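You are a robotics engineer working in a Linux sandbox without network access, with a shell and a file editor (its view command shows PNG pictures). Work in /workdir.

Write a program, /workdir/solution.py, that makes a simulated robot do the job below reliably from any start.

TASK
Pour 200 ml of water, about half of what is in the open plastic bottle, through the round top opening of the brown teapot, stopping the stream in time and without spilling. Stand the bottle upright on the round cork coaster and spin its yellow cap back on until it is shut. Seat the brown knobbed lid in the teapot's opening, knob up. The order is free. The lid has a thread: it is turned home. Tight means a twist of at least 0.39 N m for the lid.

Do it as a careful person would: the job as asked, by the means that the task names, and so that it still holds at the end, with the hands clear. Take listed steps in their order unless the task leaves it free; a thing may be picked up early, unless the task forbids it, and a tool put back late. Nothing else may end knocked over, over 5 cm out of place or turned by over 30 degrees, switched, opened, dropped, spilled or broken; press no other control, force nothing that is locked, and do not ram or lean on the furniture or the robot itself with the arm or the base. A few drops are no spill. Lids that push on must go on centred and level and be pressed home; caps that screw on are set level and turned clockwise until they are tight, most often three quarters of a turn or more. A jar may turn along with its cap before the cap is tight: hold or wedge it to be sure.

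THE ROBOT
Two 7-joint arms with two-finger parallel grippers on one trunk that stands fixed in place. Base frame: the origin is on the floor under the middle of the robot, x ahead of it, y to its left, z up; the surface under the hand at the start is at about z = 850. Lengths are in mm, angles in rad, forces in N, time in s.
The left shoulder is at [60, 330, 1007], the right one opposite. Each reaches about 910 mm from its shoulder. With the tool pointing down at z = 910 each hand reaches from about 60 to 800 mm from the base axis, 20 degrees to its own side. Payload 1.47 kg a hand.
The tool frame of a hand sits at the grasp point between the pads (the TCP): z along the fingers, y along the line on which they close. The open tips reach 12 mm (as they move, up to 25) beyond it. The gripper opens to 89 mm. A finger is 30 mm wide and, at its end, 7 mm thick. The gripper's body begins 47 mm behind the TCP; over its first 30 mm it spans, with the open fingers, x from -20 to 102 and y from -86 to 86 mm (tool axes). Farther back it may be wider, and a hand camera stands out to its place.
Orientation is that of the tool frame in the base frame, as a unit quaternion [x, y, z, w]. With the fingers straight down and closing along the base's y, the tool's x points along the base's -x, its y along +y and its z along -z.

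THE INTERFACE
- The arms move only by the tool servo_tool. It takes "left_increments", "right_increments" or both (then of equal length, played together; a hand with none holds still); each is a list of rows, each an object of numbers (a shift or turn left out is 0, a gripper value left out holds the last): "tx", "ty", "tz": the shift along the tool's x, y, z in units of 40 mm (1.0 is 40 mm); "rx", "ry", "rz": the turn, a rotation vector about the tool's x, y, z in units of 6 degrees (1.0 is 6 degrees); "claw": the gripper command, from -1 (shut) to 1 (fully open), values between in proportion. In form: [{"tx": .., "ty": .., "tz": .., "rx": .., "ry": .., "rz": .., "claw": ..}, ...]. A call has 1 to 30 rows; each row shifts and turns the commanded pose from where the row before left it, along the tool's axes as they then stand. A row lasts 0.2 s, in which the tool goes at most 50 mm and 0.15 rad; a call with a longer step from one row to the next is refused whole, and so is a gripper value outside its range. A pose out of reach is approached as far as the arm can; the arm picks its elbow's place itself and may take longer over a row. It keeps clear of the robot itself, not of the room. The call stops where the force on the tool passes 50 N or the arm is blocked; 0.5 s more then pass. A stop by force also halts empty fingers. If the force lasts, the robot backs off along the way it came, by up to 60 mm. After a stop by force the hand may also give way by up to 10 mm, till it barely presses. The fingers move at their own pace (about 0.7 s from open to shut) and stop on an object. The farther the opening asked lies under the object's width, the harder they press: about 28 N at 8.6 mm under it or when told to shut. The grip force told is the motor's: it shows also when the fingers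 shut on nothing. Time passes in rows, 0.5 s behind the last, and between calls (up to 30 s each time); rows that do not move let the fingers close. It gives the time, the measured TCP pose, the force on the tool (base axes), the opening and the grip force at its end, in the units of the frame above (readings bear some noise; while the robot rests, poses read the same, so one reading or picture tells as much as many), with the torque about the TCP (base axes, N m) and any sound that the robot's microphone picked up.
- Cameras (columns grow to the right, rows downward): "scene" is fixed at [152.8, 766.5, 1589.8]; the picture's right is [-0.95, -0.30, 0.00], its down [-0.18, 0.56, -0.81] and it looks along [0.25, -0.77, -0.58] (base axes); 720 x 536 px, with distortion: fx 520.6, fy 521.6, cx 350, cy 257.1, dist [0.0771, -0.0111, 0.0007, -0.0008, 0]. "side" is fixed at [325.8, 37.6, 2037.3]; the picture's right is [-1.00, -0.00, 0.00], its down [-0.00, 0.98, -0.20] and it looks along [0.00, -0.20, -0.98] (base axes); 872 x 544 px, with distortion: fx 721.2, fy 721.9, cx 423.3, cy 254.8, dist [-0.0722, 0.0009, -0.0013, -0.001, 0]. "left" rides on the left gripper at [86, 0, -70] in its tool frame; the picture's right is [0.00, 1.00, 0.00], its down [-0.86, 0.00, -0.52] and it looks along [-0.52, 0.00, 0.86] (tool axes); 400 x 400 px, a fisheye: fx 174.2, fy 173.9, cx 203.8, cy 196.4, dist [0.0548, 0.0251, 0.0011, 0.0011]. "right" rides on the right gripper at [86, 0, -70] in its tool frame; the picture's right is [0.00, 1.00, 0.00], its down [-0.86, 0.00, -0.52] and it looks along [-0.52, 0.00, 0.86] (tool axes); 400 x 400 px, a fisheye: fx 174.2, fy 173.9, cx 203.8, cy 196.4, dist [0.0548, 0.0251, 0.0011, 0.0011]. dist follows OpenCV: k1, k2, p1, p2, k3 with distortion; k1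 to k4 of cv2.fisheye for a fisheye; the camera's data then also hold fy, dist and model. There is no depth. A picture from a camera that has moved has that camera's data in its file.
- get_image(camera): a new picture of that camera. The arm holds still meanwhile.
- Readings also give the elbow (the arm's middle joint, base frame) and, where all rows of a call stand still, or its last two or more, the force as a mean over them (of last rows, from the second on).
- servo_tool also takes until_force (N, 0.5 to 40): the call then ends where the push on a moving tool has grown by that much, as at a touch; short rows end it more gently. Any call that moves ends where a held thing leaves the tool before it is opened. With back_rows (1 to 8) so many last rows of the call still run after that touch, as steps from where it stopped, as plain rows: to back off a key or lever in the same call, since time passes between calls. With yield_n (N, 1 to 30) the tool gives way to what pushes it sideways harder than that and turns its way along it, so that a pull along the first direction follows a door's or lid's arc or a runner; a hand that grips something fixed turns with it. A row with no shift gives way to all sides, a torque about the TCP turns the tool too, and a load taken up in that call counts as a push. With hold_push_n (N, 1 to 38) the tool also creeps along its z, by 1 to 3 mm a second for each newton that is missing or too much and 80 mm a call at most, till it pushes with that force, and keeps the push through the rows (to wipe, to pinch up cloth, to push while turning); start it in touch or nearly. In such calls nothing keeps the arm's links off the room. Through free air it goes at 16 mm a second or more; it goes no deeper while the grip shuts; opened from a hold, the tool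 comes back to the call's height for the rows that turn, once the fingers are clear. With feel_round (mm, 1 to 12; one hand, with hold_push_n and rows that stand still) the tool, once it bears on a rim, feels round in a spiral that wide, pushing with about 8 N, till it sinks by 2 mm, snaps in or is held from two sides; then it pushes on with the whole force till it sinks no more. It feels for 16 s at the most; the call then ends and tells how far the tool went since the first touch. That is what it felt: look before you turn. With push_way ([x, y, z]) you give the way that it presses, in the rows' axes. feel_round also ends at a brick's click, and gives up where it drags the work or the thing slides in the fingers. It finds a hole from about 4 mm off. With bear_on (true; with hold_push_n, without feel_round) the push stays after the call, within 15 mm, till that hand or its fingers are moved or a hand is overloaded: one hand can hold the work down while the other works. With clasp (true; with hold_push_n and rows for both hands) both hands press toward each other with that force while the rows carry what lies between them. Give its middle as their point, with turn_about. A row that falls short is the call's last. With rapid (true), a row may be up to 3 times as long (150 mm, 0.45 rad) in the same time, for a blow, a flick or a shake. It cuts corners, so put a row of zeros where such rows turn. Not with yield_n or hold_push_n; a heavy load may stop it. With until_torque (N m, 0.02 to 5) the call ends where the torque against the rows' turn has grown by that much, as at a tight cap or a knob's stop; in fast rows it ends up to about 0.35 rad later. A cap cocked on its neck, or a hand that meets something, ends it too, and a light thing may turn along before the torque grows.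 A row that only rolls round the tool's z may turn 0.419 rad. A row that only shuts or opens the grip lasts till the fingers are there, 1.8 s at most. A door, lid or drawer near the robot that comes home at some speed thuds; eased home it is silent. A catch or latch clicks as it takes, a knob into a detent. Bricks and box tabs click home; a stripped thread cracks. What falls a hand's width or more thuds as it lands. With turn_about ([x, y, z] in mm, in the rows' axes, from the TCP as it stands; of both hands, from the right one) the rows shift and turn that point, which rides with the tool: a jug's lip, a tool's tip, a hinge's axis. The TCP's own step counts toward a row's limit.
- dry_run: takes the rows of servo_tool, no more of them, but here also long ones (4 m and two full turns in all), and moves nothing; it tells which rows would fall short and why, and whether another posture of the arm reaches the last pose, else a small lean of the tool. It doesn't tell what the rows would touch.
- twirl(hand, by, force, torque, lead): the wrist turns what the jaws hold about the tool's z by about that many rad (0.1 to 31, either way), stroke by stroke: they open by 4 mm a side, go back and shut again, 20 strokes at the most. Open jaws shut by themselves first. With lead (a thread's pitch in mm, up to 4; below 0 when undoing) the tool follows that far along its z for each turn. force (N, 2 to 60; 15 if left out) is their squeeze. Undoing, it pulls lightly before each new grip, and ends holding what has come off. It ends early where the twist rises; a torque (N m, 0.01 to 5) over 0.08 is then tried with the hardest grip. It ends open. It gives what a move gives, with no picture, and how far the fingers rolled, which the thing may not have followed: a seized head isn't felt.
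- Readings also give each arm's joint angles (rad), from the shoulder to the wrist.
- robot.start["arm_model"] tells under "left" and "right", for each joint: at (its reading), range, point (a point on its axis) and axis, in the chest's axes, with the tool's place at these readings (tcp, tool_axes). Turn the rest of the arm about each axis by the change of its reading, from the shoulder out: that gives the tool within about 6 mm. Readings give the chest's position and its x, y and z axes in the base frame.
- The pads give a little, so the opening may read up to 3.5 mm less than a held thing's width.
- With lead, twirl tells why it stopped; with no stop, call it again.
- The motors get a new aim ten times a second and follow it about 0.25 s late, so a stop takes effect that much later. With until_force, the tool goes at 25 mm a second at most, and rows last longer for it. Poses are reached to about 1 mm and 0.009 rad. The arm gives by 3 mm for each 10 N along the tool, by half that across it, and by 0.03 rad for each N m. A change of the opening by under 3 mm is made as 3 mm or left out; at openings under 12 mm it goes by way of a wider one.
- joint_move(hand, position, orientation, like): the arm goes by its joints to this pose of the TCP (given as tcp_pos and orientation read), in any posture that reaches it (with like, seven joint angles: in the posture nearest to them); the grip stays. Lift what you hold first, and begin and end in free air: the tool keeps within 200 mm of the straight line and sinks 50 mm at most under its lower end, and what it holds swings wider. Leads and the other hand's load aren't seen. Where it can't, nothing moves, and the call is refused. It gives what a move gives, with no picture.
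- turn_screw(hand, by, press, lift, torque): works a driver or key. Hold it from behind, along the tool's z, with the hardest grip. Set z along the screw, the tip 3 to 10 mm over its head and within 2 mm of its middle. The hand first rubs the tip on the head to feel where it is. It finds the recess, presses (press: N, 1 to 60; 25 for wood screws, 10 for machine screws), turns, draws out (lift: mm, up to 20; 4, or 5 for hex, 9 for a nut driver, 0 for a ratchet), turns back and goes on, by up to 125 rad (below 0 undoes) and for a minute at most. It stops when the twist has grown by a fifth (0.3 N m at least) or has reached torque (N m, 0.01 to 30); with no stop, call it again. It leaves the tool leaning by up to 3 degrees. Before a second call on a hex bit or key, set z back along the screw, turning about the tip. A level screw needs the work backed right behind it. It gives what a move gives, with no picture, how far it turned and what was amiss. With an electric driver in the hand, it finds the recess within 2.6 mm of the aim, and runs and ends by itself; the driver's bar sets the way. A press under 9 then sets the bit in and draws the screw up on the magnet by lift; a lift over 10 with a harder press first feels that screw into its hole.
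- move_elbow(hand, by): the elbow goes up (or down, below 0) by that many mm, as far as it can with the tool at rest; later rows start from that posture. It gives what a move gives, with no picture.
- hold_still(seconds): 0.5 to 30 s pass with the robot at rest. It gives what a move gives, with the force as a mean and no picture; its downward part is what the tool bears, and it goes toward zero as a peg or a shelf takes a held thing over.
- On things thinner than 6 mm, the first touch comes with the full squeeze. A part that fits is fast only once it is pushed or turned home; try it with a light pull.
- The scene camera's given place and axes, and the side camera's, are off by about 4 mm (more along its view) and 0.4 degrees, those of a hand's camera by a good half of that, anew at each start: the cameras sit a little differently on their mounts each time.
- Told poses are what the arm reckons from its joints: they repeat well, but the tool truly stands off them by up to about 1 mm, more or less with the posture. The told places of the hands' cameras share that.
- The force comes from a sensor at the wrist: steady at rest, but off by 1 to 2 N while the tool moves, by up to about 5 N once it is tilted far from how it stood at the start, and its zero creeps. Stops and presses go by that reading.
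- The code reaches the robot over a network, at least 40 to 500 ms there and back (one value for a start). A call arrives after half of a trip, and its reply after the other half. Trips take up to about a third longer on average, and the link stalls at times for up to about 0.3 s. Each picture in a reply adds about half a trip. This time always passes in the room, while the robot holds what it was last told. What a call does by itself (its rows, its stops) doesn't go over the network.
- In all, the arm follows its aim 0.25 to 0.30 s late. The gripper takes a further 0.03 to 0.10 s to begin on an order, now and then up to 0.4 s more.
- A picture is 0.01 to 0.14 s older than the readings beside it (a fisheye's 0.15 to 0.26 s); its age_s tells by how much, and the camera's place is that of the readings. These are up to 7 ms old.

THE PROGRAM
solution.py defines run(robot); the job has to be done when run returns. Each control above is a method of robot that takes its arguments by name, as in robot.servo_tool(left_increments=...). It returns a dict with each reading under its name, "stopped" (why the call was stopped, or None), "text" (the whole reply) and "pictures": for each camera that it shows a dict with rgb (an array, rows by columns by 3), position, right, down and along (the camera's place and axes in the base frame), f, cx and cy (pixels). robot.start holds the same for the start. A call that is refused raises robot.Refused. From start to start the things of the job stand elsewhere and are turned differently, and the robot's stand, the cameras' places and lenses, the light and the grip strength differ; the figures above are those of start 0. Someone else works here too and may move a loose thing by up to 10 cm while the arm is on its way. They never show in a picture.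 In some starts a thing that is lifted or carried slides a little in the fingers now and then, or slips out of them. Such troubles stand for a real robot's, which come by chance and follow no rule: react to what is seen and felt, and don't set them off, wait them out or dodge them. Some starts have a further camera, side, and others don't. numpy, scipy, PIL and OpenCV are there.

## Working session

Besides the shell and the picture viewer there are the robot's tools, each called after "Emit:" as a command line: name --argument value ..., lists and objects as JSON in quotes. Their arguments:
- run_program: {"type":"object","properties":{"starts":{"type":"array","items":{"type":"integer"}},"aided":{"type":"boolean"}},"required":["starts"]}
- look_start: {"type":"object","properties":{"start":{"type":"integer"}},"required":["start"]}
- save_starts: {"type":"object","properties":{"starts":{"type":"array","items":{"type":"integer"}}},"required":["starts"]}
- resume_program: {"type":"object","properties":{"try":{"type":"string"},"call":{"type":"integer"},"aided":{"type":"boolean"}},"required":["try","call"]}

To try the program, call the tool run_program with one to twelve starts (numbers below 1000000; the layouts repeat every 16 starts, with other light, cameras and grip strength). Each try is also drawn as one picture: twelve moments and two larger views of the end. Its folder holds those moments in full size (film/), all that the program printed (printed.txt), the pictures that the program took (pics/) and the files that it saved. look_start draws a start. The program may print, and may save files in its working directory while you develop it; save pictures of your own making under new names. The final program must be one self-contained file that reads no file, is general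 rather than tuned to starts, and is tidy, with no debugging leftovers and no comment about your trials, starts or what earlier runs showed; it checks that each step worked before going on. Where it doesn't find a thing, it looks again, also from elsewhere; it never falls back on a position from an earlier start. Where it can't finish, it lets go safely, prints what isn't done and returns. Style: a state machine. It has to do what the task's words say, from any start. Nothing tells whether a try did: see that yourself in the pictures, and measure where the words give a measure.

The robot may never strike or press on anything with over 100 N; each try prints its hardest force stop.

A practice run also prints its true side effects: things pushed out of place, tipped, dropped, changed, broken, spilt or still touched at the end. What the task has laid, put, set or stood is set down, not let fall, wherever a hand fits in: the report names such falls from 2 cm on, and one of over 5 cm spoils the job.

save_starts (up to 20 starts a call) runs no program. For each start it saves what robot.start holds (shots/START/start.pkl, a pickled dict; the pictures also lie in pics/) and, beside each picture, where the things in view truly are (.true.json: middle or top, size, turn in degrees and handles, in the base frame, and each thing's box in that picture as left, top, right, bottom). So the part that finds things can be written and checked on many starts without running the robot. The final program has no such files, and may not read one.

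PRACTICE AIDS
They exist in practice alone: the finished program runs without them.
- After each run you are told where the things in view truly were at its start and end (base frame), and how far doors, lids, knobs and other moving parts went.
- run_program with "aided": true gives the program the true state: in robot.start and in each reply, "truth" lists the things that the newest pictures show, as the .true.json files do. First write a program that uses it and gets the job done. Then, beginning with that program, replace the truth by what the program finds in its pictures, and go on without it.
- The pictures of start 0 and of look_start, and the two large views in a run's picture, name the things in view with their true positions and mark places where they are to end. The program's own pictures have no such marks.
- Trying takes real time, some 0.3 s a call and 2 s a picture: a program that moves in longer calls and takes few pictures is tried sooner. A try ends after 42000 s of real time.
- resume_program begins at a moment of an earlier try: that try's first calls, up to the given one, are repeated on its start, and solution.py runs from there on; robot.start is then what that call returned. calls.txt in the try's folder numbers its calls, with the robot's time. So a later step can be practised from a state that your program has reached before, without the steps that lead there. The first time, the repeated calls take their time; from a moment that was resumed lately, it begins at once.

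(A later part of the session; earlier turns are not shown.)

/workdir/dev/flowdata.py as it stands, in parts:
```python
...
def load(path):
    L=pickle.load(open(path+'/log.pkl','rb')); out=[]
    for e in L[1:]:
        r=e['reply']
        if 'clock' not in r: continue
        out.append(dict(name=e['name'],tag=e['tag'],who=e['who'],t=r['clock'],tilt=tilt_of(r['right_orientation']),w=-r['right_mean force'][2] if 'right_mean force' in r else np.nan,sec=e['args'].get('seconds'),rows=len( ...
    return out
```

Emit:
run_program --starts '[2,7,17,23,34,39]' --aided true

```text
start 2: the program crashed; ended at 25 s after 19 calls; force stops 0; side effects: water bottle is still touched; picture: runs/011_start2/film.png
truly, at the start (base frame, mm): water bottle middle [256.0, 122.0, 956.0], turned -62.0 degrees; teapot middle [421.0, -190.0, 909.0], turned 13.0 degrees; coaster middle [346.0, 436.0, 853.0], turned 30.0 degrees; teapot lid middle [201.0, -32.0, 870.0], turned 174.0 degrees; rubber stamp middle [480.0, 150.0, 889.0], turned -80.0 degrees; lid middle [280.0, 0.0, 856.0], turned -90.0 degrees; ink pad middle [530.0, 300.0, 858.0], turned -90.0 degrees
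truly, at the end (base frame, mm): water bottle middle [252.0, 123.0, 957.0], turned -61.0 degrees; teapot middle [421.0, -190.0, 909.0], turned 13.0 degrees; coaster middle [346.0, 436.0, 853.0], turned 30.0 degrees; teapot lid middle [201.0, -32.0, 870.0], turned 174.0 degrees; lid middle [280.0, 0.0, 856.0], turned -90.0 degrees; rubber stamp middle [480.0, 150.0, 889.0], turned -80.0 degrees; ink pad middle [530.0, 300.0, 858.0], turned -90.0 degrees; binder clip middle [600.0, 120.0, 858.0], turned -60.0 degrees; voucher card middle [618.0, 0.0, 850.0], turned -87.0 degrees; pen middle [670.0, 190.0, 855.0], turned -20.0 degrees
truly, parts that move: printer feed button slides from 0 (shut) to 3 (open) mm: -0 at the start, -0 to -0 on the way, -0 at the end
Traceback (most recent call last):
  File "solution.py", line 769, in run
    try: MAIN(r)
         ~~~~^^^
  File "solution.py", line 777, in MAIN
    rig.move('right',aim+[0,0,10,0,0],step=5); rig.weigh('right',3); o+=' -> %.1f %.1fN'%(rig.gap('right'),rig.now['right_gripper_force']); rig.move('right',aim,step=5)
                                                                                                                                            ~~~~~~~~^^^^^^^^^^^^^^^^^^^^
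  File "solution.py", line 302, in move
    raise Setback(stopped)
<run_path>.Setback: the right hand fell short of its aim

start 7: the program ran to its end; ended at 78 s after 44 calls; force stops 0; side effects: water bottle broken; water bottle is still touched; picture: runs/011_start7/film.png
truly, at the start (base frame, mm): water bottle middle [347.0, 101.0, 956.0], turned -60.0 degrees; teapot middle [471.0, -179.0, 909.0], turned -108.0 degrees; coaster middle [203.0, 336.0, 853.0], turned 108.0 degrees; teapot lid middle [206.0, -71.0, 870.0], turned 179.0 degrees; lid middle [280.0, -50.0, 856.0], turned -90.0 degrees; rubber stamp middle [480.0, 100.0, 889.0], turned -80.0 degrees
truly, at the end (base frame, mm): water bottle middle [349.0, 103.0, 957.0], turned -63.0 degrees; teapot middle [471.0, -179.0, 909.0], turned -108.0 degrees; coaster middle [203.0, 336.0, 853.0], turned 108.0 degrees; teapot lid middle [206.0, -71.0, 870.0], turned 179.0 degrees; rubber stamp middle [480.0, 100.0, 889.0], turned -80.0 degrees; lid middle [280.0, -50.0, 856.0], turned -90.0 degrees; ink pad middle [530.0, 250.0, 858.0], turned -90.0 degrees; binder clip middle [600.0, 70.0, 858.0], turned -60.0 degrees; voucher card middle [618.0, -50.0, 850.0], turned -87.0 degrees; pen middle [670.0, 140.0, 855.0], turned -20.0 degrees; printer feed button middle [707.0, 270.0, 937.0], slid to -0.0 (shut 0.0, open 3.0); calculator middle [750.0, 10.0, 860.0], turned -82.0 degrees
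truly, parts that move: printer feed button slides from 0 (shut) to 3 (open) mm: -0 at the start, -0 to -0 on the way, -0 at the end
  HEARD 41 MAIN/jaws crack
 | 54: 58.5 12.3N -> 58.5 12.1N | 52: 58.1 16.4N -> 57.7 16.5N | 50: 56.6 19.4N -> 56.6 18.6N | 48: 55.4 17.4N -> 55.4 17.9N | 46: 53.8 22.5N -> 53.8 22.1N | 0: 51.9 23.9N -> 51.9 23.2N CRACK

start 17: the program ran to its end; ended at 72 s after 39 calls; force stops 0; side effects: water bottle broken; water bottle is still touched; picture: runs/011_start17/film.png
truly, at the start (base frame, mm): water bottle middle [479.0, -7.0, 956.0], turned 112.0 degrees; teapot middle [516.0, -204.0, 909.0], turned -176.0 degrees; coaster middle [236.0, 340.0, 853.0], turned -137.0 degrees; teapot lid middle [254.0, -292.0, 870.0], turned 2.0 degrees; rubber stamp middle [480.0, 100.0, 889.0], turned -80.0 degrees; lid middle [280.0, -50.0, 856.0], turned -90.0 degrees
truly, at the end (base frame, mm): water bottle middle [482.0, -7.0, 957.0], turned 110.0 degrees; teapot middle [516.0, -204.0, 909.0], turned -176.0 degrees; coaster middle [236.0, 340.0, 853.0], turned -137.0 degrees; teapot lid middle [254.0, -292.0, 870.0], turned 2.0 degrees; rubber stamp middle [480.0, 100.0, 889.0], turned -80.0 degrees; binder clip middle [600.0, 70.0, 858.0], turned -60.0 degrees; voucher card middle [618.0, -50.0, 850.0], turned -87.0 degrees; lid middle [280.0, -50.0, 856.0], turned -90.0 degrees; pen middle [670.0, 140.0, 855.0], turned -20.0 degrees; ink pad middle [530.0, 250.0, 858.0], turned -90.0 degrees; calculator middle [750.0, 10.0, 860.0], turned -82.0 degrees; printer feed button middle [707.0, 270.0, 937.0], slid to -0.0 (shut 0.0, open 3.0); pen pot middle [870.0, 150.0, 899.0], turned -90.0 degrees; square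 steel stand middle [855.0, -200.0, 916.0], turned -87.0 degrees; receipt printer middle [805.0, 310.0, 908.0], turned -90.0 degrees
truly, parts that move: printer feed button slides from 0 (shut) to 3 (open) mm: -0 at the start, -0 to -0 on the way, -0 at the end
  HEARD 37 MAIN/move crack
 | 54: 57.9 12.4N -> 57.9 12.4N | 52: 57.3 15.8N -> 57.3 16.7N | 50: 56.3 16.4N -> 56.3 17.3N | 48: 54.4 16.6N -> 54.4 16.7N | 46: 53.1 26.0N -> 53.1 18.3N CRACK

start 23: the program ran to its end; ended at 67 s after 39 calls; force stops 0; side effects: water bottle broken; water bottle is still touched; picture: runs/011_start23/film.png
truly, at the start (base frame, mm): water bottle middle [347.0, 101.0, 956.0], turned -60.0 degrees; teapot middle [471.0, -179.0, 909.0], turned -108.0 degrees; coaster middle [203.0, 336.0, 853.0], turned 108.0 degrees; teapot lid middle [206.0, -71.0, 870.0], turned 179.0 degrees; lid middle [280.0, -50.0, 856.0], turned -90.0 degrees; rubber stamp middle [480.0, 100.0, 889.0], turned -80.0 degrees
truly, at the end (base frame, mm): water bottle middle [350.0, 103.0, 957.0], turned -60.0 degrees; teapot middle [471.0, -179.0, 909.0], turned -108.0 degrees; coaster middle [203.0, 336.0, 853.0], turned 108.0 degrees; teapot lid middle [206.0, -71.0, 870.0], turned 179.0 degrees; rubber stamp middle [480.0, 100.0, 889.0], turned -80.0 degrees; lid middle [280.0, -50.0, 856.0], turned -90.0 degrees; ink pad middle [530.0, 250.0, 858.0], turned -90.0 degrees; binder clip middle [600.0, 70.0, 858.0], turned -60.0 degrees; voucher card middle [618.0, -50.0, 850.0], turned -87.0 degrees; pen middle [670.0, 140.0, 855.0], turned -20.0 degrees; printer feed button middle [707.0, 270.0, 937.0], slid to -0.0 (shut 0.0, open 3.0); calculator middle [750.0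, 10.0, 860.0], turned -82.0 degrees
truly, parts that move: printer feed button slides from 0 (shut) to 3 (open) mm: -0 at the start, -0 to -0 on the way, -0 at the end
  HEARD 36 MAIN/jaws crack
 | 54: 58.4 12.9N -> 58.4 13.0N | 52: 57.5 16.6N -> 57.5 16.4N | 50: 56.8 17.4N -> 56.8 17.1N | 48: 54.7 21.3N -> 54.7 21.4N | 46: 52.9 22.1N -> 52.9 22.1N CRACK

start 34: the program ran to its end; ended at 70 s after 44 calls; force stops 0; side effects: water bottle is still touched; picture: runs/011_start34/film.png
truly, at the start (base frame, mm): water bottle middle [256.0, 122.0, 956.0], turned -62.0 degrees; teapot middle [421.0, -190.0, 909.0], turned 13.0 degrees; coaster middle [346.0, 436.0, 853.0], turned 30.0 degrees; teapot lid middle [201.0, -32.0, 870.0], turned 174.0 degrees; rubber stamp middle [480.0, 150.0, 889.0], turned -80.0 degrees; ink pad middle [530.0, 300.0, 858.0], turned -90.0 degrees; lid middle [280.0, 0.0, 856.0], turned -90.0 degrees
truly, at the end (base frame, mm): water bottle middle [254.0, 123.0, 957.0], turned -60.0 degrees; teapot middle [421.0, -190.0, 909.0], turned 13.0 degrees; coaster middle [346.0, 436.0, 853.0], turned 30.0 degrees; teapot lid middle [201.0, -32.0, 870.0], turned 174.0 degrees; lid middle [280.0, 0.0, 856.0], turned -90.0 degrees; rubber stamp middle [480.0, 150.0, 889.0], turned -80.0 degrees; ink pad middle [530.0, 300.0, 858.0], turned -90.0 degrees; binder clip middle [600.0, 120.0, 858.0], turned -60.0 degrees; voucher card middle [618.0, 0.0, 850.0], turned -87.0 degrees; pen middle [670.0, 190.0, 855.0], turned -20.0 degrees
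truly, parts that move: printer feed button slides from 0 (shut) to 3 (open) mm: -0 at the start, -0 to -0 on the way, -0 at the end
 | 54: 58.0 12.8N -> 58.0 12.7N | 52: 57.1 15.7N -> 57.1 15.8N | 50: 56.3 21.0N -> 56.3 20.6N | 48: 54.8 24.2N -> 54.5 22.6N | 46: 53.1 25.2N -> 53.1 24.3N | 0: 52.5 26.3N -> 52.5 25.6N

start 39: the program ran to its end; ended at 79 s after 44 calls; force stops 0; side effects: water bottle is still touched; picture: runs/011_start39/film.png
truly, at the start (base frame, mm): water bottle middle [347.0, 101.0, 956.0], turned -60.0 degrees; teapot middle [471.0, -179.0, 909.0], turned -108.0 degrees; coaster middle [203.0, 336.0, 853.0], turned 108.0 degrees; teapot lid middle [206.0, -71.0, 870.0], turned 179.0 degrees; rubber stamp middle [480.0, 100.0, 889.0], turned -80.0 degrees; ink pad middle [530.0, 250.0, 858.0], turned -90.0 degrees; lid middle [280.0, -50.0, 856.0], turned -90.0 degrees
truly, at the end (base frame, mm): water bottle middle [348.0, 103.0, 957.0], turned -59.0 degrees; teapot middle [471.0, -179.0, 909.0], turned -108.0 degrees; coaster middle [203.0, 336.0, 853.0], turned 108.0 degrees; teapot lid middle [206.0, -71.0, 870.0], turned 179.0 degrees; rubber stamp middle [480.0, 100.0, 889.0], turned -80.0 degrees; lid middle [280.0, -50.0, 856.0], turned -90.0 degrees; ink pad middle [530.0, 250.0, 858.0], turned -90.0 degrees; binder clip middle [600.0, 70.0, 858.0], turned -60.0 degrees; voucher card middle [618.0, -50.0, 850.0], turned -87.0 degrees; pen middle [670.0, 140.0, 855.0], turned -20.0 degrees; printer feed button middle [707.0, 270.0, 937.0], slid to -0.0 (shut 0.0, open 3.0); calculator middle [750.0, 10.0, 860.0], turned -82.0 degrees
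truly, parts that move: printer feed button slides from 0 (shut) to 3 (open) mm: -0 at the start, -0 to -0 on the way, -0 at the end
 | 54: 58.8 16.0N -> 58.8 16.0N | 52: 58.5 17.5N -> 58.5 17.0N | 50: 56.5 23.9N -> 56.5 24.2N | 48: 56.8 22.7N -> 56.8 22.6N | 46: 55.2 26.1N -> 55.2 26.0N | 0: 54.8 26.6N -> 54.8 26.7N
```

```bash
cd /workdir && cat > dev/show.py <<'E'
import pickle,sys,numpy as np
L=pickle.load(open('/workdir/runs/'+sys.argv[1]+'/log.pkl','rb')); h=sys.argv[2]; a,b=int(sys.argv[3]),int(sys.argv[4])
for e in L[a:b]:
    r=e['reply']
    if h+'_tcp_pos' in r: print(e['n'],e['name'][:6],e['who'].replace('MAIN/','')[-38:],r['clock'],r[h+'_tcp_pos'],'q',r[h+'_orientation'],'F',r[h+'_force'],'M',r[h+'_moment'],r[h+'_finger_gap'],r[h+'_gripper_force'],(r.get('stopped') or '')[:70],r.get('heard',''),*([r[h+'_joint angles']] if len(sys.argv)>5 else []))
    else: print(e['n'],e['name'],e['tag'],*[(n,t['centre']) for n,t in e.get('truth',{}).items() if e['tag'] and n=={'bottle':'water bottle','teapot':'teapot','lid':'teapot lid','cap':'lid','coaster':'coaster'}.get(e['tag'].split('_')[-1])])
E
python3 dev/show.py 011_start2 right 8 30 j
```

```text
8 get_image loc_bottle ('water bottle', [256.0, 122.0, 956.0])
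9 servo_ grasp_bottle/move 13.8 [260.6, 120.7, 964.6] q [0.099, 0.733, 0.089, -0.667] F [0.9, 1.6, 0.3] M [-0.02, -0.05, 0.28] 88.9 0.1   [0.757, 0.682, -0.106, 1.578, 1.108, 2.012, -2.414]
10 get_image loc_bottle ('water bottle', [256.0, 122.0, 956.0])
11 servo_ grasp_bottle/settle/move 14.8 [261.0, 120.6, 964.4] q [0.096, 0.73, 0.092, -0.67] F [1.1, 1.7, 0.4] M [-0.03, -0.06, 0.3] 88.9 0.1   [0.754, 0.688, -0.103, 1.576, 1.112, 2.018, -2.423]
12 servo_ grasp_bottle/settle/move 15.6 [260.9, 120.5, 965.5] q [0.096, 0.73, 0.086, -0.671] F [1.0, 1.7, 0.2] M [-0.02, -0.04, 0.28] 88.9 0.0   [0.754, 0.693, -0.103, 1.566, 1.108, 2.025, -2.41]
13 servo_ grasp_bottle/settle/move 16.4 [261.1, 121.5, 965.7] q [0.095, 0.73, 0.086, -0.671] F [0.9, 1.6, 0.3] M [-0.03, -0.05, 0.27] 88.9 0.1   [0.754, 0.695, -0.101, 1.56, 1.11, 2.025, -2.409]
14 servo_ grasp_bottle/settle/move 17.2 [261.1, 120.3, 964.9] q [0.098, 0.733, 0.089, -0.667] F [1.0, 1.7, 0.2] M [-0.03, -0.03, 0.29] 88.9 0.0   [0.756, 0.682, -0.105, 1.578, 1.107, 2.012, -2.414]
15 servo_ jaws 18.2 [261.1, 120.2, 964.9] q [0.098, 0.733, 0.088, -0.667] F [1.0, 1.7, 0.3] M [-0.04, -0.04, 0.3] 66.0 0.0   [0.756, 0.682, -0.105, 1.578, 1.107, 2.012, -2.414]
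16 servo_ jaws 19.2 [261.4, 120.3, 965.2] q [0.099, 0.733, 0.09, -0.667] F [1.5, 2.4, 1.2] M [-0.01, -0.01, 0.3] 57.7 9.7   [0.754, 0.682, -0.105, 1.578, 1.108, 2.014, -2.414]
17 servo_ move 20.5 [260.6, 121.1, 975.7] q [0.094, 0.73, 0.086, -0.671] F [0.5, 2.0, -0.1] M [-0.03, -0.04, 0.27] 58.5 0.7   [0.749, 0.677, -0.096, 1.562, 1.112, 2.033, -2.395]
18 hold_s weigh 24.0 [260.3, 121.0, 976.0] q [0.093, 0.73, 0.087, -0.671] F [-0.4, 2.1, 3.1] M [-0.01, -0.03, 0.28] 57.2 8.9   [0.749, 0.677, -0.094, 1.564, 1.112, 2.033, -2.396]
19 servo_ move 25.2 [259.3, 121.6, 969.7] q [0.095, 0.73, 0.089, -0.671] F [-0.8, 2.1, 12.6] M [-0.27, 0.2, 0.2] 57.7 10.0   [0.749, 0.681, -0.093, 1.573, 1.11, 2.019, -2.407]
```

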